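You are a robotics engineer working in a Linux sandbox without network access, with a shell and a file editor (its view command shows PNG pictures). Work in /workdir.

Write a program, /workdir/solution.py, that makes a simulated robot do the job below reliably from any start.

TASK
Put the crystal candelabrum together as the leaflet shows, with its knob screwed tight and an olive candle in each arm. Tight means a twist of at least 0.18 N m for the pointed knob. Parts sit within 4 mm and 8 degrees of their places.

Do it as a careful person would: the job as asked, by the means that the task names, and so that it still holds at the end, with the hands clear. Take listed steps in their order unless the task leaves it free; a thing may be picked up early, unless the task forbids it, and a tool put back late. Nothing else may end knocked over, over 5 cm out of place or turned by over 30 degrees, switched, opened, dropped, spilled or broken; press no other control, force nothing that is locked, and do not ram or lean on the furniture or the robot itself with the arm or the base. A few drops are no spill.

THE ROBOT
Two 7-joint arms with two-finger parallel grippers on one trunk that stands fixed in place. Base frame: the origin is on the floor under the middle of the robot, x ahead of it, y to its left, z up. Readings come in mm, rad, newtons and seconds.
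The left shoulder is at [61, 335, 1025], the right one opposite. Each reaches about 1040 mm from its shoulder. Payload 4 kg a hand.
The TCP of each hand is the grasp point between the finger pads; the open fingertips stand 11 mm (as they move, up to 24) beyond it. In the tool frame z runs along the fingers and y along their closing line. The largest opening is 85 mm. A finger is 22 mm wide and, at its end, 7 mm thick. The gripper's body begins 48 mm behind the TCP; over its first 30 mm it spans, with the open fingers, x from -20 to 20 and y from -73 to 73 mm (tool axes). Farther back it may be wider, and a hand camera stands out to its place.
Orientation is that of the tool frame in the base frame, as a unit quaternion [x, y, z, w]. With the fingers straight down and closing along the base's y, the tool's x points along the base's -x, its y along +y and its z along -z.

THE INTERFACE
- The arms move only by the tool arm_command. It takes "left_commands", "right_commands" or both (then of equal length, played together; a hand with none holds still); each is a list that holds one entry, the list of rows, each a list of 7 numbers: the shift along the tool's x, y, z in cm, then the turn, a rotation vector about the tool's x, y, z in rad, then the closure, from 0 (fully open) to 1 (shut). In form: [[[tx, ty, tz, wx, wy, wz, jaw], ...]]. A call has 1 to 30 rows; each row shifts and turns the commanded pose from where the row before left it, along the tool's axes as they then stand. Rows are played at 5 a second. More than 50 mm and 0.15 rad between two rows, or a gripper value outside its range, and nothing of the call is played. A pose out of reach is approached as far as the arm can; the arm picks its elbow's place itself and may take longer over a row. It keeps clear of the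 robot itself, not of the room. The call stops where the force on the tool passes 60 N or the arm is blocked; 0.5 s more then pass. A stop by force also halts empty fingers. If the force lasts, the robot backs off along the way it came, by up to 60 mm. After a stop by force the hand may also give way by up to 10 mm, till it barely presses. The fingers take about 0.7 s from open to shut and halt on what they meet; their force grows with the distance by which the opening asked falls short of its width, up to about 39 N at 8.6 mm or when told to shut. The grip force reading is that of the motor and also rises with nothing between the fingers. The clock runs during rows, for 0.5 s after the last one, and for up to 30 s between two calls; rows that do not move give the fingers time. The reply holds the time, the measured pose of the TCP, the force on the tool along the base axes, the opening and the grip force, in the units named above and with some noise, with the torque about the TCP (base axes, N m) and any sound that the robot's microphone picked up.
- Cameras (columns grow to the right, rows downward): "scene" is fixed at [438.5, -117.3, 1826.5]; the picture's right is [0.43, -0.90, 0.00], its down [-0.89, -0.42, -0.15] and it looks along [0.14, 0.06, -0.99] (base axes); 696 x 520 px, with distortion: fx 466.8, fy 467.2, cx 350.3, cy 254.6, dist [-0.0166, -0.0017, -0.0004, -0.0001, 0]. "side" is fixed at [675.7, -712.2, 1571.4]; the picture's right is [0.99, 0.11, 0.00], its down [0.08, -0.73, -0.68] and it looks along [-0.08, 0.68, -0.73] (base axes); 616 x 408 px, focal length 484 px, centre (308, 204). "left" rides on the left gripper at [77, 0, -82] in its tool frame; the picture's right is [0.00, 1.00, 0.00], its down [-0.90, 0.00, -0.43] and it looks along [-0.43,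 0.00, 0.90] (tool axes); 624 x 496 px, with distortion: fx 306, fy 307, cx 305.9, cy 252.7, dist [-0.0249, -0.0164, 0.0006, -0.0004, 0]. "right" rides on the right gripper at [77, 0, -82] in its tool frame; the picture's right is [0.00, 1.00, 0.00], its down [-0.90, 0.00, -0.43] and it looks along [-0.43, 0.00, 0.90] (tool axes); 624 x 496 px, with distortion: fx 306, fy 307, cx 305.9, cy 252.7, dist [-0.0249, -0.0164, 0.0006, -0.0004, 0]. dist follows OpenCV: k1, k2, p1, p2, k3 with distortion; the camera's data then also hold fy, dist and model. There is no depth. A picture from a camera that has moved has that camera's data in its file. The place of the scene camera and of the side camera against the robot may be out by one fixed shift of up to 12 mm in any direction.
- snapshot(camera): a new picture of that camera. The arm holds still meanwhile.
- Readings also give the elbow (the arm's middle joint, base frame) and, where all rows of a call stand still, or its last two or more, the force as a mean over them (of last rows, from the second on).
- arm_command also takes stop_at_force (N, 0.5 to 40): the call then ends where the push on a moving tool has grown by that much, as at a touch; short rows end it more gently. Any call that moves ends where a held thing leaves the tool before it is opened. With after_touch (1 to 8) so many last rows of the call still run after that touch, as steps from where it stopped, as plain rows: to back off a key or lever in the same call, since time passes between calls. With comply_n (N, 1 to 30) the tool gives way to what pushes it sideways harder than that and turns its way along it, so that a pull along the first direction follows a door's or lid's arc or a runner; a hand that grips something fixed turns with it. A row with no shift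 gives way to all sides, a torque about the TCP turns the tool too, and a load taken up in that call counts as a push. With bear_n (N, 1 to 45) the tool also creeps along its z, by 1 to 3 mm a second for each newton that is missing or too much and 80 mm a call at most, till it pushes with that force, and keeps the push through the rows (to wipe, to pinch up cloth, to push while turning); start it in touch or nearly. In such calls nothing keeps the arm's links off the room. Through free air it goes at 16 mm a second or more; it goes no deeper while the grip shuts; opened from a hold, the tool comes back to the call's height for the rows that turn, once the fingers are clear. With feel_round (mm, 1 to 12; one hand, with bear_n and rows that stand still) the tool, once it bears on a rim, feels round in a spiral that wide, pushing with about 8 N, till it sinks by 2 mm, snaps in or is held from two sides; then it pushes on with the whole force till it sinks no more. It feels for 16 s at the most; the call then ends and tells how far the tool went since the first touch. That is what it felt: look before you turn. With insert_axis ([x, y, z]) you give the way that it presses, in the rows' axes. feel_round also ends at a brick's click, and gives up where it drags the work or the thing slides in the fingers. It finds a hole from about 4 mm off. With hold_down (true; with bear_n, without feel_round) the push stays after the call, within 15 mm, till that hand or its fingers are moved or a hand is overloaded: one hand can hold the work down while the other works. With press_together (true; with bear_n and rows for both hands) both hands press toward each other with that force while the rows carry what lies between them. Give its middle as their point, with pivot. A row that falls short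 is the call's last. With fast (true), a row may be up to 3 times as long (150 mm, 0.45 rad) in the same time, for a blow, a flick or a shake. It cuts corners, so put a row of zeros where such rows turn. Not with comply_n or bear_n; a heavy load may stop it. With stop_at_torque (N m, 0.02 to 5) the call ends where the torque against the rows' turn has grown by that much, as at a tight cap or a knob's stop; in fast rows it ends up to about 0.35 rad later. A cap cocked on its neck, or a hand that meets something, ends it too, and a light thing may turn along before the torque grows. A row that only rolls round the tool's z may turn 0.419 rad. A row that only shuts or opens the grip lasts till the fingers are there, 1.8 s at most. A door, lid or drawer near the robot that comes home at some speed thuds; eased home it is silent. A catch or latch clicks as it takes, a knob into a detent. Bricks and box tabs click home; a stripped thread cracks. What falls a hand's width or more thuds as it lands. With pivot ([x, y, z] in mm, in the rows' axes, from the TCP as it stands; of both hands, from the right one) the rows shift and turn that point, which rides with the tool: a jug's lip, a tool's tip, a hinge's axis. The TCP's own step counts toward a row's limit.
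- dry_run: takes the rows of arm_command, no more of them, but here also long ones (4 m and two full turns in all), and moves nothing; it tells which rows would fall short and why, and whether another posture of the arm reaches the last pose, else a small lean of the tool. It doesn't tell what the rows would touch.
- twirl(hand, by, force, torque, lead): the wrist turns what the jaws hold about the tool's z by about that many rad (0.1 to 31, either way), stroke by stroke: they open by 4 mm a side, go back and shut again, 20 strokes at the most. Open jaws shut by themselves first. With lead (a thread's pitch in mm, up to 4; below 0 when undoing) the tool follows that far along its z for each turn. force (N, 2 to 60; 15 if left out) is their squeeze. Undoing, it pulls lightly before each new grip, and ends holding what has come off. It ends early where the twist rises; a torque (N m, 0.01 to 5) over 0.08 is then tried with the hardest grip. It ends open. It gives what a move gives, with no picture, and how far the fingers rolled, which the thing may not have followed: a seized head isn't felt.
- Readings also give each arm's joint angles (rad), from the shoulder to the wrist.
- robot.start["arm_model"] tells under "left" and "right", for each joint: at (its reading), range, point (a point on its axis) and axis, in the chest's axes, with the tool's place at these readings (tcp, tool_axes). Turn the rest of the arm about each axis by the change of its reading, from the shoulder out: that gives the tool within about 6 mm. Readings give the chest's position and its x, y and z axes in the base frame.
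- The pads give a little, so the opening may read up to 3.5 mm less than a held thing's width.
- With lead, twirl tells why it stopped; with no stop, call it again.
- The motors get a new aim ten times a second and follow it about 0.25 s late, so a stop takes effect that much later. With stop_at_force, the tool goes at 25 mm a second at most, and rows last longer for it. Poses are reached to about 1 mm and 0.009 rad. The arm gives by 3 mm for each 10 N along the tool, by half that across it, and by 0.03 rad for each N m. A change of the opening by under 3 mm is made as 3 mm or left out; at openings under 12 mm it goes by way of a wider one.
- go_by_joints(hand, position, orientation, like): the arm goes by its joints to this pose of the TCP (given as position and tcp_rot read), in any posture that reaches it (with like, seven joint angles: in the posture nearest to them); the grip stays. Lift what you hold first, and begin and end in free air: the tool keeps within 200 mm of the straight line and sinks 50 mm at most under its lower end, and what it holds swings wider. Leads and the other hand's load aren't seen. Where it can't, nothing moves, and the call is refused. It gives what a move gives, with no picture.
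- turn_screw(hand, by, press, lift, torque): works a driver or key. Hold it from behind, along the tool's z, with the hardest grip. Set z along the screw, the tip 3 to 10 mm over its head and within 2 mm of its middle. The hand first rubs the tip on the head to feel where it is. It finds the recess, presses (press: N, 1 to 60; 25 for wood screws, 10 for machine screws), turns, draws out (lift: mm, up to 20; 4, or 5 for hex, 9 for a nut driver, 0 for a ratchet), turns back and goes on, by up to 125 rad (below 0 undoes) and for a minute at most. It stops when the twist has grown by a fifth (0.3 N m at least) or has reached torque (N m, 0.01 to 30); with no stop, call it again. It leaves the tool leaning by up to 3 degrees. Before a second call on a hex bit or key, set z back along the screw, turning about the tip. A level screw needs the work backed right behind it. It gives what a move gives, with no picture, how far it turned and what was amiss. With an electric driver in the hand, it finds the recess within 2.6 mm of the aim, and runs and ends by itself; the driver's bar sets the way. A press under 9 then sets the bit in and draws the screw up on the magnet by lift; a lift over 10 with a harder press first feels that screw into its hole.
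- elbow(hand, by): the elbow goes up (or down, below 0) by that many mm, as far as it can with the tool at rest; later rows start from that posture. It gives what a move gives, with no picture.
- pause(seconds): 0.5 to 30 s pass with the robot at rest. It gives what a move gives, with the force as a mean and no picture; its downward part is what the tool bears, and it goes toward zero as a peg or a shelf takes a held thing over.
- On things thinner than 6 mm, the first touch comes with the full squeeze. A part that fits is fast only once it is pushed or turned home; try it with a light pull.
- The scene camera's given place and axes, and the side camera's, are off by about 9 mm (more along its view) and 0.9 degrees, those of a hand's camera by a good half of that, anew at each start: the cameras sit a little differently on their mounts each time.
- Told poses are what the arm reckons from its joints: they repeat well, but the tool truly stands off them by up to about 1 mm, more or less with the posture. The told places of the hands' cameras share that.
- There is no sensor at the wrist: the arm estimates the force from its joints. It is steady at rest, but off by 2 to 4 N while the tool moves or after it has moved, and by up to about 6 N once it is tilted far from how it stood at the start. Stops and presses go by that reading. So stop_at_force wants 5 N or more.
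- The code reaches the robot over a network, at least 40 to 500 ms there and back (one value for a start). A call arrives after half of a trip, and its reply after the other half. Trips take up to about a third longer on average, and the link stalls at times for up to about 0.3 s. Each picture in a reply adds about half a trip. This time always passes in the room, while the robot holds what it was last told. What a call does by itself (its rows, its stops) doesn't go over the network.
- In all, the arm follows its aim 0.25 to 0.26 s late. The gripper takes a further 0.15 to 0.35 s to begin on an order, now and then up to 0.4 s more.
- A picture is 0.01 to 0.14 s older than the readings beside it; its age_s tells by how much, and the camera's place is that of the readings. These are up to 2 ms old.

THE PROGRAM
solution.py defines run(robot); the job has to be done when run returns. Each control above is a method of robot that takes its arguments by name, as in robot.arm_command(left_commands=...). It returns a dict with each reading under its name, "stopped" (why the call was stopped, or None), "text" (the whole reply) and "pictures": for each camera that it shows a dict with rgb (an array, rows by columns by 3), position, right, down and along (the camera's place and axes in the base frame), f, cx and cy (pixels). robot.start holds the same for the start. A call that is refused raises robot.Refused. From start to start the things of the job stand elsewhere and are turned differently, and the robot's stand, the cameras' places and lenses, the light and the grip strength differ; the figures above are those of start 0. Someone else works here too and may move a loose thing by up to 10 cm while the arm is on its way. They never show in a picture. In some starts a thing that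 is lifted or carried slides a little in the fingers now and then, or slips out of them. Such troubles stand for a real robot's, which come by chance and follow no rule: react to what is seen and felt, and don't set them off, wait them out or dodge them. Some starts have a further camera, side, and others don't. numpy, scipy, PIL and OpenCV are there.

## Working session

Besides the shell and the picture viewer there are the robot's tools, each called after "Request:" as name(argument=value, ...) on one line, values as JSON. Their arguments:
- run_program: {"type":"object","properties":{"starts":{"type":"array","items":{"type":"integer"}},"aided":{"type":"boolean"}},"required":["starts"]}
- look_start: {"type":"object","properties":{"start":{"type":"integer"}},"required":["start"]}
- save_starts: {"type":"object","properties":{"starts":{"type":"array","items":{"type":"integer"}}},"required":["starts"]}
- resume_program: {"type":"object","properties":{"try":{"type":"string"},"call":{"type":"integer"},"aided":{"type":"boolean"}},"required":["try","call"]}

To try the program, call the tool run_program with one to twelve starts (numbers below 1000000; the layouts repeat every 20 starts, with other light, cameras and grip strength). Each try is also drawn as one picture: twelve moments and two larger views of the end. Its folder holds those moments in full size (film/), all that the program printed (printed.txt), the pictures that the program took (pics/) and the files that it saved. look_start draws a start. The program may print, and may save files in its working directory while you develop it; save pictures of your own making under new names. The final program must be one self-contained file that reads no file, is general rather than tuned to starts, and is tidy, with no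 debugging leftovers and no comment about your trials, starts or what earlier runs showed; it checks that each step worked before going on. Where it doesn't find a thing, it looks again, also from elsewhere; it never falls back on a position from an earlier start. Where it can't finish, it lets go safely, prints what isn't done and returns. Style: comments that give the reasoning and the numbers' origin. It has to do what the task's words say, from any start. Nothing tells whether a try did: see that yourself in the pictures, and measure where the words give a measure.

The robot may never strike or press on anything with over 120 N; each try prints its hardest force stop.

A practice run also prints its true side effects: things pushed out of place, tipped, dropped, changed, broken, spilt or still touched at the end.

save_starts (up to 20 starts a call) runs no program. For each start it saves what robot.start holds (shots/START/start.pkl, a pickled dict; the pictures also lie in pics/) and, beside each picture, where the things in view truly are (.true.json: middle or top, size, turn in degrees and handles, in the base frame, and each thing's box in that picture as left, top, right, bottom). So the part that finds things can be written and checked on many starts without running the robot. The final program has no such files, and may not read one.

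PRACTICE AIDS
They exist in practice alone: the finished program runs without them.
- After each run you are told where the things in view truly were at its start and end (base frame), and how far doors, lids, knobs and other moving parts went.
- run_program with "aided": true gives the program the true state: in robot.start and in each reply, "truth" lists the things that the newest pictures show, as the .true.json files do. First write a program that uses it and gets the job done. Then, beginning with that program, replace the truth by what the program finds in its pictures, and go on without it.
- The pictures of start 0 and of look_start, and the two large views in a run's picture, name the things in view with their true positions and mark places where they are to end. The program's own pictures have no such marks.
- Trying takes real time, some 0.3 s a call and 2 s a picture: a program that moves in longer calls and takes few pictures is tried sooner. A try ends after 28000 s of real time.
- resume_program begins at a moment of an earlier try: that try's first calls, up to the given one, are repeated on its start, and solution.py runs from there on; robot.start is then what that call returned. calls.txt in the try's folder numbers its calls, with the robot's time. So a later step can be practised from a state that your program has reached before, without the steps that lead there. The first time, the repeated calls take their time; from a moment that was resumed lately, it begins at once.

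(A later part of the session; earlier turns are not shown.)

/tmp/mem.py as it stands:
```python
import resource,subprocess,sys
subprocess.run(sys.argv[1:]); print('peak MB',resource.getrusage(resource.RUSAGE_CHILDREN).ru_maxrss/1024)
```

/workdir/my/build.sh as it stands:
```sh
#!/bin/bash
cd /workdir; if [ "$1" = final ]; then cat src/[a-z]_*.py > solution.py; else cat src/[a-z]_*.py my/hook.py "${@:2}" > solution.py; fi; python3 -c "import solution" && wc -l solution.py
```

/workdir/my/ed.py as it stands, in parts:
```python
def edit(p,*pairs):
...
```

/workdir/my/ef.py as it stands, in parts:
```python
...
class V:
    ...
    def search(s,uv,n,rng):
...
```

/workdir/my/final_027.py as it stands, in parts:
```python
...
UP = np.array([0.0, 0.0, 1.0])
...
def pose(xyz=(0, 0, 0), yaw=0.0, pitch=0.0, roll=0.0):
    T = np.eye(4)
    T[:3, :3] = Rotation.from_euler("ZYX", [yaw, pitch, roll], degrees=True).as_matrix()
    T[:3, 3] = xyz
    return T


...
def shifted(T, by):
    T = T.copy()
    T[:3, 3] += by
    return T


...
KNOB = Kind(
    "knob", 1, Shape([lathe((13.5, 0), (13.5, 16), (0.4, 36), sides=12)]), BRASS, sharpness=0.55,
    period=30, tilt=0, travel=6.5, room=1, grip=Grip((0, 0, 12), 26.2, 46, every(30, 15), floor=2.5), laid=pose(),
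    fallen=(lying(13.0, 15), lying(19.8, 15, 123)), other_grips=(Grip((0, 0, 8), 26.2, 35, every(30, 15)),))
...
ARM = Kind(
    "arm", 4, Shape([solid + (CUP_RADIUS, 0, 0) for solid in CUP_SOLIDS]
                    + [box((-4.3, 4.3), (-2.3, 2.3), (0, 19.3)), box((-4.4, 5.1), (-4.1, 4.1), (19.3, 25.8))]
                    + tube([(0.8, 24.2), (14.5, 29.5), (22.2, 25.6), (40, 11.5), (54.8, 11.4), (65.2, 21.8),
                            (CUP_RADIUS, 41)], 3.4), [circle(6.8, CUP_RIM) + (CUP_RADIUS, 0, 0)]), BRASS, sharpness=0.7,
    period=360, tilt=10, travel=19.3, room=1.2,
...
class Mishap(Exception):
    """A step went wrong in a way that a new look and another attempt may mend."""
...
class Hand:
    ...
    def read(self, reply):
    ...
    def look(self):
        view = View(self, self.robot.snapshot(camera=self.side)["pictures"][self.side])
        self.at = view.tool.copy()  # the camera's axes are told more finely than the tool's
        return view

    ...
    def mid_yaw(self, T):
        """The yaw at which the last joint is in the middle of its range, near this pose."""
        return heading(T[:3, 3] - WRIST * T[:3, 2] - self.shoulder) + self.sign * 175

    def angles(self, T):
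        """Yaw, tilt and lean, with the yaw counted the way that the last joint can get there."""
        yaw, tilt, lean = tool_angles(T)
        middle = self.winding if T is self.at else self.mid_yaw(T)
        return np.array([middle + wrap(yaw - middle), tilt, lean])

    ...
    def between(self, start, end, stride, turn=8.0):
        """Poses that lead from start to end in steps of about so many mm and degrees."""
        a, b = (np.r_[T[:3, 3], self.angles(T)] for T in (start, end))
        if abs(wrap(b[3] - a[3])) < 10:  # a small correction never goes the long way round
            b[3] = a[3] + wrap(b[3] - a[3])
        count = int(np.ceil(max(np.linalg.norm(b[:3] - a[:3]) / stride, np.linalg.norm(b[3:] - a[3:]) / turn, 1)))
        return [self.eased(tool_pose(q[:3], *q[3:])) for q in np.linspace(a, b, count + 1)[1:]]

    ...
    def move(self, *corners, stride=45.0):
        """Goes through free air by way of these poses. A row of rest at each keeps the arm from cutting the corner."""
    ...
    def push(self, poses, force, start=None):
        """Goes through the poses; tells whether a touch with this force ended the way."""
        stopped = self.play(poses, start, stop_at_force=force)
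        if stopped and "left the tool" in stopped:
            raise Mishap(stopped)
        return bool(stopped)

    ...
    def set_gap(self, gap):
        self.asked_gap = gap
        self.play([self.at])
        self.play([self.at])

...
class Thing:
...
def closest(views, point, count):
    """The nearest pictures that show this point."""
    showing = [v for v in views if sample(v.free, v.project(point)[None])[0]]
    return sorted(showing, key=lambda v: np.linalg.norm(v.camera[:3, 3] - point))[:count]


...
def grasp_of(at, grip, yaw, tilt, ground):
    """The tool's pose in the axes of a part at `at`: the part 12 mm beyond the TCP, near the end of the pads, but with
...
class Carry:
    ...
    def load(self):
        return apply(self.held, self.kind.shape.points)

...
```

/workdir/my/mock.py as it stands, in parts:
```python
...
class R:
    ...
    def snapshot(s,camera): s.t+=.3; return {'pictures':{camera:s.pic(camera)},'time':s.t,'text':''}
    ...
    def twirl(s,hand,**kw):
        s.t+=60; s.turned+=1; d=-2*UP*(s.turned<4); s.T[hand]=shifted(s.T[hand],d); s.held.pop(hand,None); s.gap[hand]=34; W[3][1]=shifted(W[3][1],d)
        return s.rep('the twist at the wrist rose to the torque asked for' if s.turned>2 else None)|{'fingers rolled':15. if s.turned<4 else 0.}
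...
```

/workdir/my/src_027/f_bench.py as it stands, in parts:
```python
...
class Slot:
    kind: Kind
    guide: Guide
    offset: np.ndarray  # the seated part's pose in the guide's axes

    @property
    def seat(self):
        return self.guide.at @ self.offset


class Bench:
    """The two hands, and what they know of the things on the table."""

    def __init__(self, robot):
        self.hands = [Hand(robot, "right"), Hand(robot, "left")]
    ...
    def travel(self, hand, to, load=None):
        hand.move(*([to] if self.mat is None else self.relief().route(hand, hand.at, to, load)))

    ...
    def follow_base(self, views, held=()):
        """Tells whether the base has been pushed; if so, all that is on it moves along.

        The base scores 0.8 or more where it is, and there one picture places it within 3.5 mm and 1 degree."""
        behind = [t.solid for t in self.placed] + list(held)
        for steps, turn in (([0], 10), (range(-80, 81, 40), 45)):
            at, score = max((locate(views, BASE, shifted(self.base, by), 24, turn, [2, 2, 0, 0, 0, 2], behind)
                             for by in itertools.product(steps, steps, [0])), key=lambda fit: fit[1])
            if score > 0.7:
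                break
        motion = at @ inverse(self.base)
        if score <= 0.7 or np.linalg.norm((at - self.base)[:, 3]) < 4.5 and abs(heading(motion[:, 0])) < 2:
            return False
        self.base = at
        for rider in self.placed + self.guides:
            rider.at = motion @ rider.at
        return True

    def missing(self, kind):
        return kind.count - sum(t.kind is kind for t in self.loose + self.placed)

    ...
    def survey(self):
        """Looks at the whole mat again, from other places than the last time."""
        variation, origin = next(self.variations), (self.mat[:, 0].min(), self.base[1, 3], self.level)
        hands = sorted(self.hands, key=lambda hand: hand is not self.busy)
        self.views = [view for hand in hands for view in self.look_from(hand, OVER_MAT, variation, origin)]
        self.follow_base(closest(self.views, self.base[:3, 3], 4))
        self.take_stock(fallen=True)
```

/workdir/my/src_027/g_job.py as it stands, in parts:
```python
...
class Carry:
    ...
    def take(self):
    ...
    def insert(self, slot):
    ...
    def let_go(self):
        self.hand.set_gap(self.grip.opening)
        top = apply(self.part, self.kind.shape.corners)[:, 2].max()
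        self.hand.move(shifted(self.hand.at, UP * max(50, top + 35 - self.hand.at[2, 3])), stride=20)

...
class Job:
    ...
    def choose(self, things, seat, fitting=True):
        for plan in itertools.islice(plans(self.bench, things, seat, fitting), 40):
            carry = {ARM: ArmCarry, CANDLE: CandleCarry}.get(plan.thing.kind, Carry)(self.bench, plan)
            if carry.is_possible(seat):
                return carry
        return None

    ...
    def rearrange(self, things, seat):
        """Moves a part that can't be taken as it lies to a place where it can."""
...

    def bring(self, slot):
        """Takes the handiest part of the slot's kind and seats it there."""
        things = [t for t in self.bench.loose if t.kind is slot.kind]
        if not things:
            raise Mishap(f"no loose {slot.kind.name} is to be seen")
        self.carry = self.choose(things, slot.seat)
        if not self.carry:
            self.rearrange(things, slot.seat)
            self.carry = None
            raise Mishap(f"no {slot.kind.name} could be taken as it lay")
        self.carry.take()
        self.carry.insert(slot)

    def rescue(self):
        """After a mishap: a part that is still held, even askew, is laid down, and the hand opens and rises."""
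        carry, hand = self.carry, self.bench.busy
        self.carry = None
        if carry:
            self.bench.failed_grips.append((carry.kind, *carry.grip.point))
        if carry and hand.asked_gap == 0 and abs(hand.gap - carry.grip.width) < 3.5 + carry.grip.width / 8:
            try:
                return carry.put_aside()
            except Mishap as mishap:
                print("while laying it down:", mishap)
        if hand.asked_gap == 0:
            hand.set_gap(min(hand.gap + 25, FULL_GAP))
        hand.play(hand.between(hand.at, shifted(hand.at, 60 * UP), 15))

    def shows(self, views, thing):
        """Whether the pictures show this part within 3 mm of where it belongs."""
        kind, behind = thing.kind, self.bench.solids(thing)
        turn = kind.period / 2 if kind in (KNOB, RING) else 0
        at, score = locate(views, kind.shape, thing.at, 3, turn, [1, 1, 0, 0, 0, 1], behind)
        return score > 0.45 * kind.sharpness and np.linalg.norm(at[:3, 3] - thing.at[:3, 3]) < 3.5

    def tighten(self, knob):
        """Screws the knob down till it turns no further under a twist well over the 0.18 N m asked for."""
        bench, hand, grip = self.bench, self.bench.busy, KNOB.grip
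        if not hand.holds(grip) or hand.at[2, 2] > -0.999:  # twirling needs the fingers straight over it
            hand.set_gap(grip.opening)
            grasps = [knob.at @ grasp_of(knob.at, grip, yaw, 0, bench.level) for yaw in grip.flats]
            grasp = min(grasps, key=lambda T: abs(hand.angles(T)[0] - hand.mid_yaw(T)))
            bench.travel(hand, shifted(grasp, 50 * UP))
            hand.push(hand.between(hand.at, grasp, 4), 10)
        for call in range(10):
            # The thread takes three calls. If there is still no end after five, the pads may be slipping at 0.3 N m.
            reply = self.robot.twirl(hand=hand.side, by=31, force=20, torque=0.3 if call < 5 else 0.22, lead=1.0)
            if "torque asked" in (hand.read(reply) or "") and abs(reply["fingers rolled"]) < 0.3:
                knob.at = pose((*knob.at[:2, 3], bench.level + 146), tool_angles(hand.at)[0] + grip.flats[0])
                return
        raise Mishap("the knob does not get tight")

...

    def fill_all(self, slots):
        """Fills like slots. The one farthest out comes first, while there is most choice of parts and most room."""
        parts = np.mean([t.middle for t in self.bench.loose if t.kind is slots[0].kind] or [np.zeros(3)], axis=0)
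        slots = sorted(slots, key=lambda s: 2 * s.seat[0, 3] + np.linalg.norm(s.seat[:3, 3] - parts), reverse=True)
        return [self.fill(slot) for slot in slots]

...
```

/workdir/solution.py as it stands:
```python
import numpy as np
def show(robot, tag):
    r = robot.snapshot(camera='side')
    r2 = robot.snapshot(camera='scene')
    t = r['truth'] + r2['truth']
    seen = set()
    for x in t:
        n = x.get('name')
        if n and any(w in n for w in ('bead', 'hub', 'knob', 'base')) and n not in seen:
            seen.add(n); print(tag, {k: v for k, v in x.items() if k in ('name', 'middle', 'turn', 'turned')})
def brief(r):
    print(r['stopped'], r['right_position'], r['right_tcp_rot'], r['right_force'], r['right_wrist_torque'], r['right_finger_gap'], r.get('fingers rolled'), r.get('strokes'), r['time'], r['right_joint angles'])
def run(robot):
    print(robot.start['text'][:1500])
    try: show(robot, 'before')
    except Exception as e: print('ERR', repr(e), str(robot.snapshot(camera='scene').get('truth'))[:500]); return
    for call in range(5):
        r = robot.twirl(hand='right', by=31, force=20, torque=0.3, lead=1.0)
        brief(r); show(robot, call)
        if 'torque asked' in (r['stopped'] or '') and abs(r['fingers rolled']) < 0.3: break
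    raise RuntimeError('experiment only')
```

Request:
resume_program(try="027_start97", call=130, aided=true)

```text
start 97: the program crashed; ended at 399 s after 14 calls; force stops 0; side effects: none; picture: runs/028_start97/film.png
truly, at the start (base frame, mm): large crystal bead middle [670.0, 125.0, 771.0], turned -90.0 degrees; small crystal bead middle [660.0, -135.0, 763.0], turned -90.0 degrees; slotted hub middle [575.0, 125.0, 756.0], turned -90.0 degrees; candle arm middle [751.0, 266.0, 781.0], turned -90.0 degrees; candle arm middle [689.0, 266.0, 781.0], turned -90.0 degrees; candle arm middle [627.0, 266.0, 781.0], turned -90.0 degrees; candle arm middle [565.0, 266.0, 781.0], turned -90.0 degrees; crystal drip ring middle [710.0, -220.0, 750.0], turned -90.0 degrees; crystal drip ring middle [710.0, -315.0, 750.0], turned -90.0 degrees; crystal drip ring middle [792.0, -220.0, 750.0], turned -90.0 degrees; crystal drip ring middle [792.0, -315.0, 750.0], turned -90.0 degrees; olive candle middle [560.0, -230.0, 807.0], turned -90.0 degrees; olive candle middle [560.0, -310.0, 807.0], turned -90.0 degrees; olive candle middle [625.0, -230.0, 807.0], turned -90.0 degrees; olive candle middle [625.0, -310.0, 807.0], turned -90.0 degrees; pointed knob middle [575.0, -135.0, 763.0], turned -90.0 degrees
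truly, at the end (base frame, mm): large crystal bead middle [601.0, -5.0, 807.0], turned -94.0 degrees; small crystal bead middle [601.0, -5.0, 873.0], turned -93.0 degrees; slotted hub middle [601.0, -5.0, 844.0], turned 176.0 degrees; candle arm middle [751.0, 266.0, 781.0], turned -90.0 degrees; candle arm middle [689.0, 266.0, 781.0], turned -90.0 degrees; candle arm middle [627.0, 266.0, 781.0], turned -90.0 degrees; candle arm middle [565.0, 266.0, 781.0], turned -90.0 degrees; crystal drip ring middle [710.0, -220.0, 750.0], turned -90.0 degrees; crystal drip ring middle [710.0, -315.0, 750.0], turned -90.0 degrees; crystal drip ring middle [792.0, -220.0, 750.0], turned -90.0 degrees; crystal drip ring middle [792.0, -315.0, 750.0], turned -90.0 degrees; olive candle middle [560.0, -230.0, 807.0], turned -90.0 degrees; olive candle middle [560.0, -310.0, 807.0], turned -90.0 degrees; olive candle middle [625.0, -230.0, 807.0], turned -90.0 degrees; olive candle middle [625.0, -310.0, 807.0], turned -90.0 degrees; pointed knob middle [602.0, -4.0, 909.0], turned -133.0 degrees
96, -0.113, 1.347, 1.717]
left_elbow: [96.1, 372.1, 1441.9]
right_position: [605.1, -7.4, 923.3]
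right_tcp_rot: [0.609, 0.793, -0.007, 0.002]
right_force: [-2.9, -5.2, 0.9]
right_mean force: [-0.05, -1.9, 7.77]
right_wrist_torque: [0.15, -0.11, 0.21]
right_finger_gap: 26.8
right_gripper_force: 25.7
right_joint angles: [0.419, 0.918, -0.33, 0.848, 0.272, 1.421, 1.162]
right_elbow: [366.9, -200.1, 1281.9]
right joints allow a turn about the tool's z of: [4.712, -2.094]
the right tool went since the first touch: [-0.3, 3.1, 0.5]
chest position: [0.0, -0.1, 1024.8]
chest axes: [[1.0, 0.0, 0.0], [0.0, 1.0, 0.0001], [0.0, -0.0001, 1.0]]
stopped in row 2 (right hand): it sank and bears again, or is held from two sides; the commanded pose is now the measured one
before {'name': 'large crystal bead'}
before {'name': 'small crystal bead'}
before {'name': 'slotted hub'}
before {'name': 'pointed knob'}
None [601.0, -3.7, 922.9] [-0.299, 0.954, -0.005, -0.006] [-1.2, -1.9, 0.5] [0.28, -0.09, 0.07] 39.2 16.93 6 273.9 [0.74, 0.916, 0.524, 0.878, -0.401, 1.443, -2.876]
0 {'name': 'large crystal bead'}
0 {'name': 'small crystal bead'}
0 {'name': 'slotted hub'}
0 {'name': 'pointed knob'}
None [601.7, -3.3, 920.6] [-0.379, 0.925, 0.004, -0.004] [-1.0, -0.2, 0.3] [0.18, -0.14, 0.13] 39.2 15.533 6 346.3 [0.716, 0.908, 0.478, 0.888, -0.384, 1.424, -2.709]
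1 {'name': 'large crystal bead'}
1 {'name': 'small crystal bead'}
1 {'name': 'slotted hub'}
1 {'name': 'pointed knob'}
the twist at the wrist rose to the torque asked for [601.3, -3.4, 919.8] [0.822, -0.57, -0.009, 0.001] [-1.0, -0.7, -0.6] [0.24, -0.13, 0.09] 39.6 5.934 4 387.0 [0.627, 0.89, 0.243, 0.883, -0.206, 1.396, -1.646]
2 {'name': 'large crystal bead'}
2 {'name': 'small crystal bead'}
2 {'name': 'slotted hub'}
2 {'name': 'pointed knob'}
the twist at the wrist rose to the torque asked for [601.4, -3.9, 919.8] [0.786, -0.618, -0.008, -0.002] [-1.1, -0.3, 0.3] [0.1, -0.21, 0.04] 40.0 0.035 2 398.9 [0.635, 0.885, 0.267, 0.897, -0.225, 1.386, -1.752]
3 {'name': 'large crystal bead'}
3 {'name': 'small crystal bead'}
3 {'name': 'slotted hub'}
3 {'name': 'pointed knob'}
Traceback (most recent call last):
  File "solution.py", line 21, in run
    raise RuntimeError('experiment only')
RuntimeError: experiment only
```

```bash
cd /workdir; cp my/final_027.py solution.py; cat > my/t70.py <<'EOF'
import pickle, glob, numpy as np, re
np.set_printoptions(suppress=True, precision=1, linewidth=220)
for d in sorted(glob.glob('runs/0[12]*_start*')):
    try: C = pickle.load(open(d + '/replies.pkl', 'rb'))
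    except Exception: continue
    idx = [i for i, c in enumerate(C) if c[1] == 'twirl']
    if not idx: continue
    side = C[idx[0]][2]['hand']; P = lambda i: np.array(C[i][3][side + '_position'])
    i0 = idx[0] - 1
    feels = [i for i in range(i0 - 3, i0 + 1) if 'feel_round' in C[i][2]]
    went = [re.search(r'since the first touch: (\[.*\])', C[i][3]['text']) for i in feels]
    pre = P(feels[0] - 1) if feels else P(i0)
    print(d[5:], side[0], 'pre', pre - (605, -10, 920), 'feel', [w and w.group(1) for w in went], 'start', P(i0) - (605, -10, 920), 'F', np.array(C[i0][3][side + '_force']), 'tw', *[P(i)[:2] - (605, -10) for i in idx], [round(C[i][3]['fingers rolled']) for i in idx])
EOF
python3 my/t70.py
```

```text
016_start35 r pre [1.1 0.3 8.5] feel ['[-1.3, -1.3, -6.3]'] start [-0.1 -1.3  2.3] F [ 1.  -0.1  0.9] tw [-0.3 -0.6] [-0.2 -0.3] [ 0.6 -0.7] [-1.1  0.2] [-1.1 -0.5] [-1.3 -1. ] [-1.4 -0.9] [16, 13, 10, 2, 2, 1, 0]
016_start36 r pre [-0.6  0.4  8.6] feel ['[0.9, -2.2, -6.2]'] start [ 0.2 -1.8  2.4] F [-0.5  0.2 -0.2] tw [-0.4 -0.7] [0.4 0. ] [-0.3 -0.4] [-0.2 -0.4] [-0.1 -0.5] [-0.4 -0.7] [-0.7 -0.9] [17, 13, 10, 2, 2, 1, 0]
016_start37 r pre [ 1.1  1.  10.3] feel ['[-2.8, 0.4, -6.2]'] start [-1.5  1.3  3.9] F [0.3 0.4 0.6] tw [0.1 0.8] [0.1 0.9] [-0.1  0.9] [-0.1  0.9] [15, 16, 8, 0]
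016_start39 r pre [1.9 1.7 8.8] feel ['[-2.5, -2.1, -6.4]'] start [-0.6 -0.4  2.2] F [ 0.7 -1.1  1.4] tw [0.3 0.2] [0.3 0.1] [-0.3  0.2] [-0.4  0.2] [16, 13, 10, 0]
016_start40 r pre [0.5 0.4 8.1] feel ['[0.2, -2.0, -6.0]'] start [ 0.6 -1.3  2.4] F [ 0.3 -0.5  2. ] tw [0.5 0.5] [0.1 0.1] [ 0.1 -0.1] [-0.1  0.3] [17, 13, 9, 0]
016_start41 r pre [0.  1.4 8.1] feel ['[0.2, -2.1, -6.0]'] start [ 0.4 -0.8  2. ] F [-0.3  1.6  0.5] tw [-0.4  0.1] [0.5 0.3] [ 0.2 -0.3] [ 0.2 -0.3] [17, 13, 9, 0]
017_start42 r pre [1.6 1.5 9.1] feel ['[-2.1, -1.8, -6.1]'] start [-0.3  0.   3.3] F [-1.7 -0.5  1.1] tw [0.5 0.2] [0.1 0.2] [0.7 0.1] [0.8 0.1] [16, 16, 7, 0]
017_start43 r pre [0.1 0.3 6.9] feel ['[-1.8, -1.9, -6.1]'] start [-1.8 -1.2  0.8] F [ 1.9  1.9 -0.3] tw [-0.4 -0.4] [-0.4  0. ] [-0.2  0.1] [-0.3 -0.3] [16, 16, 6, 0]
017_start44 r pre [ 1.2  0.6 10.2] feel ['[-2.4, -2.1, -6.2]'] start [-0.9 -1.   4.1] F [-0.4 -2.4  1.5] tw [-0.1  0.2] [ 0.1 -0.2] [ 1.3 -0.3] [ 0.8 -0.3] [16, 13, 10, 0]
017_start46 r pre [1.4 0.4 8.5] feel ['[-2.6, -2.0, -6.5]'] start [-1.2 -1.5  1.9] F [-0.5  0.2 -0.1] tw [-0.3 -0.2] [ 0.4 -0.2] [ 0.1 -0.4] [ 0.  -0.2] [ 0.2 -0.4] [ 0.5 -0.6] [16, 16, 7, 6, 1, 0]
017_start47 r pre [1.6 0.2 9.2] feel ['[-2.4, -0.6, -6.1]'] start [-0.8  0.   3.2] F [ 0.2 -0.3  2.2] tw [0.8 0.6] [0.  0.3] [-0.5  0. ] [-0.9  0. ] [16, 13, 10, 0]
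021_start54 r pre [2.1 0.7 9.1] feel ['[-2.8, -2.0, -6.1]'] start [-0.7 -1.2  2.7] F [-0.4 -0.9  1. ] tw [ 0.8 -0.1] [ 0.5 -0.2] [ 0.4 -0.3] [ 0.5 -0.3] [16, 13, 10, 0]
021_start55 r pre [0.2 0.8 9.9] feel ['[-0.2, -2.4, -6.1]'] start [ 0.2 -1.5  3.7] F [ 0.6 -1.5 -2.2] tw [ 0.3 -0.6] [0.7 0.2] [ 0.  -0.1] [ 0.  -0.2] [16, 16, 6, 0]
021_start56 r pre [2.5 1.4 9.3] feel ['[-2.2, -1.1, -6.1]'] start [0.3 0.3 3.3] F [-0.6  0.   1.6] tw [1.3 0.8] [ 0.1 -0.2] [0.7 0. ] [-0.2  0.4] [16, 13, 10, 0]
021_start57 r pre [0.4 1.5 9. ] feel ['[0.0, -2.4, -6.1]'] start [ 0.4 -1.   2.7] F [-0.5 -1.5 -0.8] tw [0.5 0.4] [0.6 0.4] [0.4 0.3] [ 0.2 -0.1] [ 0.4 -0.2] [-0.1  0.1] [17, 13, 9, 3, 2, 0]
021_start58 r pre [1.3 1.7 8.9] feel ['[-2.2, -2.5, -6.0]'] start [-0.7 -0.6  2.6] F [1.3 0.3 0.5] tw [-0.5 -0.3] [ 0.  -0.2] [ 0.1 -0.2] [-0.1 -0.2] [16, 13, 10, 0]
021_start59 r pre [0.8 0.3 9.3] feel ['[-2.2, -1.6, -6.6]'] start [-1.7 -1.4  2.8] F [-0.9  1.7 -0.4] tw [-0.1  0.1] [-0.4  0.5] [-0.6  0.4] [-0.3  0.5] [-0.3  0.5] [-0.5  0.4] [16, 13, 10, 3, 3, 0]
024_start60 r pre [1.6 0.4 9.3] feel ['[-2.5, -0.8, -6.4]'] start [-1.  -0.5  2.9] F [0.8 1.1 0.1] tw [-0.5  0.2] [ 0.1 -0.4] [0.2 0.4] [0.5 0.3] [-0.3  0.5] [-0.6  0.7] [16, 16, 6, 3, 8, 0]
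024_start61 r pre [-0.2  1.5  9.7] feel ['[-0.9, -1.7, -6.1]'] start [-0.9  0.1  3.4] F [-1.  -1.2  2.9] tw [-0.3  0.7] [-0.5  0.2] [-0.5  0.4] [-0.3  0.4] [16, 16, 7, 0]
024_start62 r pre [2.  0.7 8.6] feel ['[-3.3, -2.1, -6.3]'] start [-1.3 -1.3  2.1] F [ 0.8 -1.5 -1.8] tw [0.2 0.6] [0.1 0.7] [0.4 0. ] [-0.2  0.2] [-0.7  0.4] [16, 13, 10, 2, 0]
024_start63 r pre [1.7 1.2 9.4] feel ['[-2.6, -2.3, -6.2]'] start [-1.  -1.   3.4] F [ 1.4  0.3 -0.3] tw [0.2 0.2] [0.6 0. ] [0.3 0. ] [0.3 0. ] [16, 13, 10, 0]
024_start64 r pre [1.4 1.2 8.5] feel ['[-1.7, -1.8, -6.0]'] start [-0.2 -0.5  2.7] F [ 0.3 -0.7 -0.1] tw [0.1 0. ] [-0.2 -0.3] [ 0.3 -0.3] [ 0.  -0.2] [16, 13, 10, 0]
024_start65 r pre [0.2 0.1 9.8] feel ['[-2.2, -1.9, -6.6]'] start [-1.7 -1.5  3.3] F [ 0.2  1.1 -0.6] tw [-0.3  0.3] [-0.8  0.1] [-0.6 -0.2] [-1.6  1.3] [-1.  -0.1] [-0.9 -0.2] [16, 16, 7, 3, 11, 0]
024_start66 r pre [-0.7  1.4 11.3] feel ['[0.7, -2.4, -6.1]'] start [ 0.  -0.7  5. ] F [-0.2  1.1  0.9] tw [-0.3  0.3] [-0.5  0.3] [-0.5  0.7] [-0.5  0.7] [17, 16, 5, 0]
024_start67 r pre [0.2 0.  8.9] feel ['[0.3, -1.7, -6.1]'] start [ 0.4 -1.9  2.9] F [-0.6 -1.7 -1.8] tw [ 0.  -0.5] [-0.4 -0.4] [-0.1 -0.5] [ 0.1 -0.4] [ 0.  -0.3] [-0.7  0.2] [17, 13, 8, 2, 1, 0]
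024_start68 r pre [0.4 1.1 9.1] feel ['[-1.5, -1.8, -6.1]'] start [-1.1 -0.8  3. ] F [ 1.2 -0.4  2.5] tw [-0.4  0. ] [ 0.2 -0.3] [ 0.5 -0.2] [ 0.2 -0.1] [16, 16, 7, 0]
024_start70 r pre [ 0.  -1.8  2.1] feel [] start [ 0.  -1.8  2.1] F [ 1.2 -0.6  0.6] tw [ 0.2 -1.2] [ 0.7 -0.5] [ 0.3 -0.8] [ 0.5 -0.9] [ 0.3 -0.9] [ 0.2 -0.5] [ 0.3 -0.4] [16, 16, 7, 8, 4, 1, 0]
024_start71 r pre [2.6 1.6 8.3] feel ['[-2.5, -1.8, -6.6]'] start [0.4 0.1 2. ] F [ 1.4 -0.1  0.3] tw [1.1 0.4] [0.6 0. ] [-0.6  0.3] [0.8 0.2] [0.4 0.3] [0.3 0.4] [16, 13, 10, 3, 2, 0]
025_start72 r pre [-0.9 -0.9  9.9] feel ['[-0.2, 2.6, -6.1]'] start [-1.2  1.8  3.8] F [ 1.9 -2.2 -0.1] tw [-0.6  0.8] [-0.4  0.4] [-1.1  1.3] [-1.2  1.9] [14, 16, 9, 0]
025_start73 r pre [2.  0.4 8.4] feel ['[-2.6, -1.2, -6.2]'] start [-0.8 -0.6  2.1] F [ 2.5 -0.9  2.4] tw [0.4 0.2] [ 0.6 -0.3] [-0.2 -0.1] [-0.3 -0.1] [16, 13, 10, 0]
025_start74 r pre [ 1.4 -0.3  8.4] feel ['[-2.5, 0.9, -6.4]'] start [-1.2  0.4  2.1] F [-0.5 -1.3 -0.6] tw [0.3 0.6] [-0.2 -0.1] [-0.1  0.1] [-0.4  0.6] [-1.  -0.2] [-1.2 -0.3] [14, 16, 7, 9, 6, 0]
025_start75 r pre [-0.1 -0.2  9.1] feel ['[-2.0, 1.3, -6.2]'] start [-2.3  1.   2.8] F [-0.7 -1.2  1.3] tw [-0.4  0.1] [0.2 0.7] [-0.6  0.3] [-0.6  0.3] [15, 13, 11, 0]
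025_start76 r pre [1.8 0.  8.2] feel ['[-2.4, -1.2, -6.1]'] start [-0.3 -1.2  2.2] F [-0.1 -2.   1.5] tw [ 0.2 -0.6] [1.  0.1] [ 1.1 -0.3] [ 1.1 -0.3] [16, 13, 10, 0]
025_start77 r pre [1.9 1.4 7.5] feel ['[-2.7, -1.7, -6.2]'] start [-0.9  0.   1.5] F [ 0.5 -0.6  0.8] tw [-0.2 -0.1] [-0.3  0.2] [-0.2  0.1] [-0.5  0.1] [16, 13, 10, 0]
025_start78 r pre [0.  0.3 2.3] feel [] start [0.  0.3 2.3] F [ 0.3 -1.3  0.9] tw [-0.3  0.1] [-0.1  0.2] [0.3 0.4] [0.3 0.3] [16, 13, 10, 0]
025_start79 r pre [ 2.3 -1.7  8.4] feel ['[-3.1, 1.4, -6.3]'] start [-0.8 -0.1  2.1] F [-0.3 -0.4  1. ] tw [ 0.1 -0.2] [ 0.1 -0.2] [ 0.3 -0.1] [ 0.6 -0.3] [15, 13, 11, 0]
026_start80 r pre [0.  0.5 8.9] feel ['[-1.2, -0.1, 0.1]'] start [-1.  -0.6  3. ] F [ 3.2  0.4 -0.7] tw [-1.1 -0.6] [-1.  -0.2] [-1.2  0.9] [-1.7  2. ] [17, 13, 8, 0]
026_start81 r pre [ 1.7  1.6 10.3] feel ['[-1.9, -1.3, -6.1]'] start [-0.3  0.2  4.1] F [ 0.9 -0.5  0.8] tw [0.8 0.4] [1.  0.7] [0.3 0.7] [0.4 0.7] [16, 16, 7, 0]
026_start82 r pre [-0.2  0.9  7.6] feel ['[0.6, -1.9, -6.0]'] start [ 0.6 -0.9  1.8] F [-1.2  0.2  1.1] tw [0.4 0.6] [-0.2 -0.2] [ 0.8 -0.7] [ 0.7 -0.7] [17, 13, 8, 0]
026_start83 r pre [ 0.  -0.6  3.4] feel [] start [ 0.  -0.6  3.4] F [-0.5 -1.6  1.8] tw [0.  0.7] [-0.3  0.5] [-0.8  0.9] [-1.   1.3] [17, 16, 5, 0]
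026_start84 r pre [1.5 0.3 8.8] feel ['[-2.1, -0.6, -6.4]'] start [-0.5 -0.4  2.3] F [3.  1.3 0.6] tw [-0.3 -0.5] [ 0.1 -0.2] [0.4 0.2] [0.8 0.2] [15, 13, 10, 0]
026_start85 r pre [ 0.  -1.1  3.4] feel [] start [ 0.  -1.1  3.4] F [ 1.3 -0.8  2.3] tw [-0.3  0. ] [-1.  -0.1] [-0.8  1. ] [-0.6  0.3] [-0.6  0. ] [-0.6 -0.2] [17, 13, 11, 6, 11, 0]
026_start86 r pre [ 0.4 -0.1  7.1] feel ['[0.4, -2.4, -6.1]'] start [ 0.6 -2.4  1.2] F [-1.2  2.6  1.2] tw [ 0.6 -0.8] [ 0.6 -1.1] [ 0.1 -1. ] [ 0.2 -1.1] [ 1.  -1.4] [ 0.7 -1.2] [17, 13, 8, 2, 2, 0]
026_start87 r pre [0.9 0.1 8.8] feel ['[-1.8, -0.7, -6.1]'] start [-0.7 -0.5  2.6] F [-0.9  0.2  1.7] tw [-0.3  0. ] [-0.5  0.3] [-0.5  0.2] [-0.5  0.2] [16, 16, 7, 0]
026_start88 r pre [-0.1  0.8 -1.2] feel [] start [-0.1  0.8 -1.2] F [0.3 1.5 1.7] tw [-0.3  0. ] [0.1 0.3] [ 0.3 -0.3] [ 0.5 -1.2] [17, 13, 8, 0]
```

```bash
cd /workdir; cat > solution.py <<'EOF'
import numpy as np
def show(robot, tag):
    t = robot.snapshot(camera='side')['truth']
    for x in t:
        n = x.get('name')
        if n and any(w in n for w in ('large', 'hub', 'knob', 'base')):
            print('  ', tag, n[:12], {k: v for k, v in x.items() if k not in ('name', 'box', 'size', 'handles') and 'box' not in k and 'size' not in k})
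def brief(r):
    print(r['stopped'], r['right_position'], r['right_force'], r['right_wrist_torque'], r['right_finger_gap'], r.get('fingers rolled'), r.get('strokes'), r['time'])
def run(robot):
    show(robot, 'before')
    brief(robot.pause(seconds=1))
    for call in range(4):
        r = robot.twirl(hand='right', by=2.5, force=20, torque=0.3, lead=1.0)
        brief(r); show(robot, call)
    raise RuntimeError('experiment only')
EOF
```

```text
(no output)
```

Request:
resume_program(try="027_start97", call=130, aided=true)

```text
start 97: the program crashed; ended at 270 s after 10 calls; force stops 0; side effects: none; picture: runs/029_start97/film.png
truly, at the start (base frame, mm): large crystal bead middle [670.0, 125.0, 771.0], turned -90.0 degrees; small crystal bead middle [660.0, -135.0, 763.0], turned -90.0 degrees; slotted hub middle [575.0, 125.0, 756.0], turned -90.0 degrees; candle arm middle [751.0, 266.0, 781.0], turned -90.0 degrees; candle arm middle [689.0, 266.0, 781.0], turned -90.0 degrees; candle arm middle [627.0, 266.0, 781.0], turned -90.0 degrees; candle arm middle [565.0, 266.0, 781.0], turned -90.0 degrees; crystal drip ring middle [710.0, -220.0, 750.0], turned -90.0 degrees; crystal drip ring middle [710.0, -315.0, 750.0], turned -90.0 degrees; crystal drip ring middle [792.0, -220.0, 750.0], turned -90.0 degrees; crystal drip ring middle [792.0, -315.0, 750.0], turned -90.0 degrees; olive candle middle [560.0, -230.0, 807.0], turned -90.0 degrees; olive candle middle [560.0, -310.0, 807.0], turned -90.0 degrees; olive candle middle [625.0, -230.0, 807.0], turned -90.0 degrees; olive candle middle [625.0, -310.0, 807.0], turned -90.0 degrees; pointed knob middle [575.0, -135.0, 763.0], turned -90.0 degrees
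truly, at the end (base frame, mm): large crystal bead middle [602.0, -7.0, 807.0], turned -93.0 degrees; small crystal bead middle [603.0, -7.0, 873.0], turned -91.0 degrees; slotted hub middle [603.0, -7.0, 844.0], turned 177.0 degrees; candle arm middle [751.0, 266.0, 781.0], turned -90.0 degrees; candle arm middle [689.0, 266.0, 781.0], turned -90.0 degrees; candle arm middle [627.0, 266.0, 781.0], turned -90.0 degrees; candle arm middle [565.0, 266.0, 781.0], turned -90.0 degrees; crystal drip ring middle [710.0, -220.0, 750.0], turned -90.0 degrees; crystal drip ring middle [710.0, -315.0, 750.0], turned -90.0 degrees; crystal drip ring middle [792.0, -220.0, 750.0], turned -90.0 degrees; crystal drip ring middle [792.0, -315.0, 750.0], turned -90.0 degrees; olive candle middle [560.0, -230.0, 807.0], turned -90.0 degrees; olive candle middle [560.0, -310.0, 807.0], turned -90.0 degrees; olive candle middle [625.0, -230.0, 807.0], turned -90.0 degrees; olive candle middle [625.0, -310.0, 807.0], turned -90.0 degrees; pointed knob middle [603.0, -6.0, 913.0], turned 47.0 degrees
   before large crysta {'centre': [605.0, -10.0, 808.0], 'yaw': -90.0, 'tilt': 1, 'foot_top_z': [781.0, 834.0]}
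   before slotted hub {'centre': [605.0, -8.0, 845.0], 'yaw': 180.0, 'tilt': 1, 'foot_top_z': [833.0, 856.0]}
   before pointed knob {'centre': [605.0, -7.0, 916.0], 'yaw': -100.0, 'tilt': 1, 'foot_top_z': [898.0, 934.0]}
None [605.1, -7.3, 923.3] [-2.7, -5.1, 0.9] [0.14, -0.11, 0.22] 26.8 None None 208.8
None [601.7, 1.2, 923.6] [-1.7, -1.2, 0.4] [0.18, -0.2, 0.13] 39.2 2.496 2 217.1
   0 large crysta {'centre': [603.0, -7.0, 807.0], 'yaw': -93.0, 'tilt': 0, 'foot_top_z': [781.0, 833.0]}
   0 slotted hub {'centre': [603.0, -7.0, 844.0], 'yaw': 177.0, 'tilt': 0, 'foot_top_z': [833.0, 855.0]}
   0 pointed knob {'centre': [603.0, -6.0, 915.0], 'yaw': 117.0, 'tilt': 0, 'foot_top_z': [897.0, 933.0]}
None [602.3, -5.0, 924.4] [-0.6, -2.4, -0.2] [0.41, -0.1, 0.14] 40.0 2.496 3 235.0
   1 large crysta {'centre': [603.0, -7.0, 807.0], 'yaw': -93.0, 'tilt': 0, 'foot_top_z': [781.0, 833.0]}
   1 slotted hub {'centre': [603.0, -7.0, 844.0], 'yaw': 177.0, 'tilt': 0, 'foot_top_z': [833.0, 855.0]}
   1 pointed knob {'centre': [603.0, -6.0, 914.0], 'yaw': -26.0, 'tilt': 0, 'foot_top_z': [896.0, 932.0]}
None [602.7, -5.6, 924.2] [-0.6, -1.1, 1.6] [0.19, -0.04, 0.05] 40.4 2.496 2 252.5
   2 large crysta {'centre': [603.0, -7.0, 807.0], 'yaw': -93.0, 'tilt': 0, 'foot_top_z': [781.0, 833.0]}
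   2 slotted hub {'centre': [603.0, -7.0, 844.0], 'yaw': 177.0, 'tilt': 0, 'foot_top_z': [833.0, 855.0]}
   2 pointed knob {'centre': [603.0, -6.0, 914.0], 'yaw': -170.0, 'tilt': 0, 'foot_top_z': [896.0, 932.0]}
None [602.7, -5.0, 923.9] [-0.2, -2.3, 2.2] [0.43, -0.04, 0.12] 41.6 2.496 2 269.6
   3 large crysta {'centre': [602.0, -7.0, 807.0], 'yaw': -93.0, 'tilt': 0, 'foot_top_z': [781.0, 833.0]}
   3 slotted hub {'centre': [603.0, -7.0, 844.0], 'yaw': 177.0, 'tilt': 0, 'foot_top_z': [833.0, 855.0]}
   3 pointed knob {'centre': [603.0, -6.0, 913.0], 'yaw': 47.0, 'tilt': 0, 'foot_top_z': [895.0, 931.0]}
Traceback (most recent call last):
  File "solution.py", line 16, in run
    raise RuntimeError('experiment only')
RuntimeError: experiment only
```

```bash
cd /workdir; cp my/final_027.py solution.py; grep -h "! twirl" runs/02[1456]*/log.txt | sed 's/^.*twirl //; s/\[.*//' | sort | uniq -c; cd my; python3 - <<'EOF'
from ed import edit
edit('src/f_bench.py',
('''    offset: np.ndarray  # the seated part's pose in the guide's axes

    @property
    def seat(self):
        return self.guide.at @ self.offset
''','''    offset: np.ndarray  # the seated part's pose in the guide's axes
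    turn: np.ndarray = None  # how the part was turned when it was let go there

    @property
    def seat(self):
        return self.guide.at @ self.offset

    @property
    def part(self):
        return Thing(self.kind, self.seat if self.turn is None else self.seat @ self.turn)
'''),
('''        The base scores 0.8 or more where it is, and there one picture places it within 3.5 mm and 1 degree."""
        behind = [t.solid for t in self.placed] + list(held)
''','''        The base scores 0.8 or more where it is. One picture places it within 3.5 mm and 1 degree, several within
        1.5 mm."""
        behind, doubt = [t.solid for t in self.placed] + list(held), 4.5 if len(views) == 1 else 2
'''),
('''[:, 3]) < 4.5 and abs''','''[:, 3]) < doubt and abs'''))
s=open('/workdir/src/g_job.py').read()
a=s.index('    def bring(self, slot):'); b=s.index('    def rescue(self):')
s=s[:a]+'''    def bring(self, slot):
        """Takes the handiest part of the slot's kind, seats it there and lets go."""
        kind, slot.turn = slot.kind, None
        things = [t for t in self.bench.loose if t.kind is kind]
        if not things:
            raise Mishap(f"no loose {kind.name} is to be seen")
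        carry = self.carry = self.choose(things, slot.seat)
        if not carry:
            self.rearrange(things, slot.seat)
            self.carry = None
            raise Mishap(f"no {kind.name} could be taken as it lay")
        carry.take()
        carry.insert(slot)
        sag = pose(pitch=2 * (kind is ARM))  # by the play of its tenon
        self.carry, slot.turn = None, carry.plan.turn @ sag
        carry.let_go()
        if not self.shows([carry.hand.look()], slot.part):
            raise Mishap(f"the {kind.name} does not show in its place")

'''+s[b:]
a=s.index('    def tighten(self, knob):'); b=s.index('    def fill_all(self, slots):')
s=s[:a]+'''    def is_filled(self, slot):
        """After a survey: a part that is nowhere else may have been let go in its place, or have dropped into it."""
        part, views = slot.part, self.bench.views
        return self.bench.missing(slot.kind) and (slot.turn is not None
                                                  or self.shows(closest(views, part.middle, 4), part))

    def tighten(self, knob):
        """Screws the knob down till it turns no further under a twist well over the 0.18 N m asked for.

        It is taken anew, from straight over the stem: a grip that pushes sideways rocks the base along the mat."""
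        bench, hand, grip = self.bench, self.bench.busy, KNOB.grip
        knob.at[:2, 3], hand.asked_gap = bench.base[:2, 3], grip.opening
        grasps = [knob.at @ grasp_of(knob.at, grip, yaw, 0, bench.level) for yaw in grip.flats]
        grasp = min(grasps, key=lambda T: abs(hand.angles(T)[0] - hand.mid_yaw(T)))
        bench.travel(hand, shifted(grasp, 50 * UP))
        if hand.push(hand.between(hand.at, grasp, 5) + [grasp], 15) and hand.at[2, 3] > grasp[2, 3] + 3:
            raise Mishap("the fingers met something on their way to the knob")
        for call in range(10):
            # The thread takes three calls. If there is still no end after five, the pads may be slipping at 0.3 N m.
            reply = self.robot.twirl(hand=hand.side, by=31, force=20, torque=0.3 if call < 5 else 0.22, lead=1.0)
            if "torque asked" in (hand.read(reply) or "") and abs(reply["fingers rolled"]) < 0.3:
                break
        else:
            raise Mishap("the knob does not get tight")
        hand.set_gap(grip.opening)
        hand.move(shifted(hand.at, 50 * UP), stride=20)
        knob.at = bench.base @ pose((0, 0, 146))  # down on the small bead
        if not self.shows([hand.look()], knob):
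            raise Mishap("the knob does not show in its place")

    def fill(self, slot):
        """Puts a part into the slot, and returns it."""
        for attempt in range(10):
            try:
                if attempt:
                    self.bench.survey()
                if not (attempt and self.is_filled(slot)):
                    self.bring(slot)
                part = slot.part
                if slot.kind is KNOB:
                    self.tighten(part)
                self.bench.placed.append(part)
                return part
            except (Mishap, self.robot.Refused) as mishap:
                print(f"{slot.kind.name}: {mishap}")
                self.rescue()
        raise Mishap(f"gave up on the {slot.kind.name}")

'''+s[b:]
open('/workdir/src/g_job.py','w').write(s)
EOF
cd /workdir; awk 'length>120 {print FILENAME": "FNR": "length}' src/*.py; grep -h "shows" runs/02[456]*/log.txt | awk '{print $4}' | sort | uniq -c; for d in runs/02[456]*; do grep -A2 "tight" $d/log.txt | grep shows; done | cut -c12-60 | tr '\n' '|'
```

```text
     69 None 
      1 it turns too hard, or the strokes slip, at about 0.25 N m 
      1 it turns too hard, or the strokes slip, at about 0.28 N m 
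      1 it turns too hard, or the strokes slip, at about 0.29 N m 
     86 the twist at the wrist rose to the torque asked for 
     23 False
    438 True
  shows True [-1.3  0.6  0. ] s0.81|  shows True [-1.5 -0.5  0. ] s0.91|  shows True [-2.   0.3  0. ] s1.00|  shows True [-1.6 -0.1  0. ] s0.83|  shows True [-1.5  0.2  0. ] s0.99|  shows True [-1.4 -1.   0. ] s1.02|  shows True [-0.4  0.2  0. ] s0.94|  shows True [-1.5  1.2  0. ] s0.97|  shows True [-0.8  0.1  0. ] s0.91|  shows True [0.1 1.4 0. ] s0.90|  shows True [-1.6  0.6  0. ] s0.88|  shows True [0.1 0.6 0. ] s0.99|  shows True [-1.3  0.   0. ] s0.87|  shows True [-1.3 -0.1  0. ] s0.80|  shows True [-1.3  0.   0. ] s0.87|  shows True [-1.8 -0.2  0. ] s0.89|  shows True [-1.6 -0.7  0. ] s0.91|  shows True [-0.8 -0.2  0. ] s0.92|  shows True [-1.6  0.9  0. ] s0.80|  shows True [-1.3  0.8  0. ] s1.04|  shows True [-0.9  0.1  0. ] s0.94|  shows True [-1.6  1.7  0. ] s1.09|  shows True [-1.1  1.3  0. ] s0.91|  shows True [-1.5 -1.2  0. ] s0.77|  shows True [-1.8  1.6  0. ] s1.05|  shows True [-1.5  1.4  0. ] s0.98|  shows True [-2.1  0.4  0. ] s0.96|  shows True [-1.   2.4  0. ] s1.19|
```

```bash
cd /workdir; my/build.sh dev; (python3 /tmp/mem.py python3 my/mock.py 5 & python3 /tmp/mem.py python3 my/mock.py 6 drop:knob drop:ring; wait) 2>&1 | tail -12 | cut -c1-200
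```

```text
1901 solution.py
Traceback (most recent call last):
  File "/workdir/my/mock.py", line 101, in <module>
    run(R())
    ~~~^^^^^
  File "solution.py", line 1899, in run
  File "solution.py", line 1784, in run
  File "solution.py", line 1771, in build
  File "solution.py", line 1895, in fill
  File "solution.py", line 1757, in fill
  File "solution.py", line 1887, in rescue
RuntimeError: too many mishaps
peak MB 282.37109375
```

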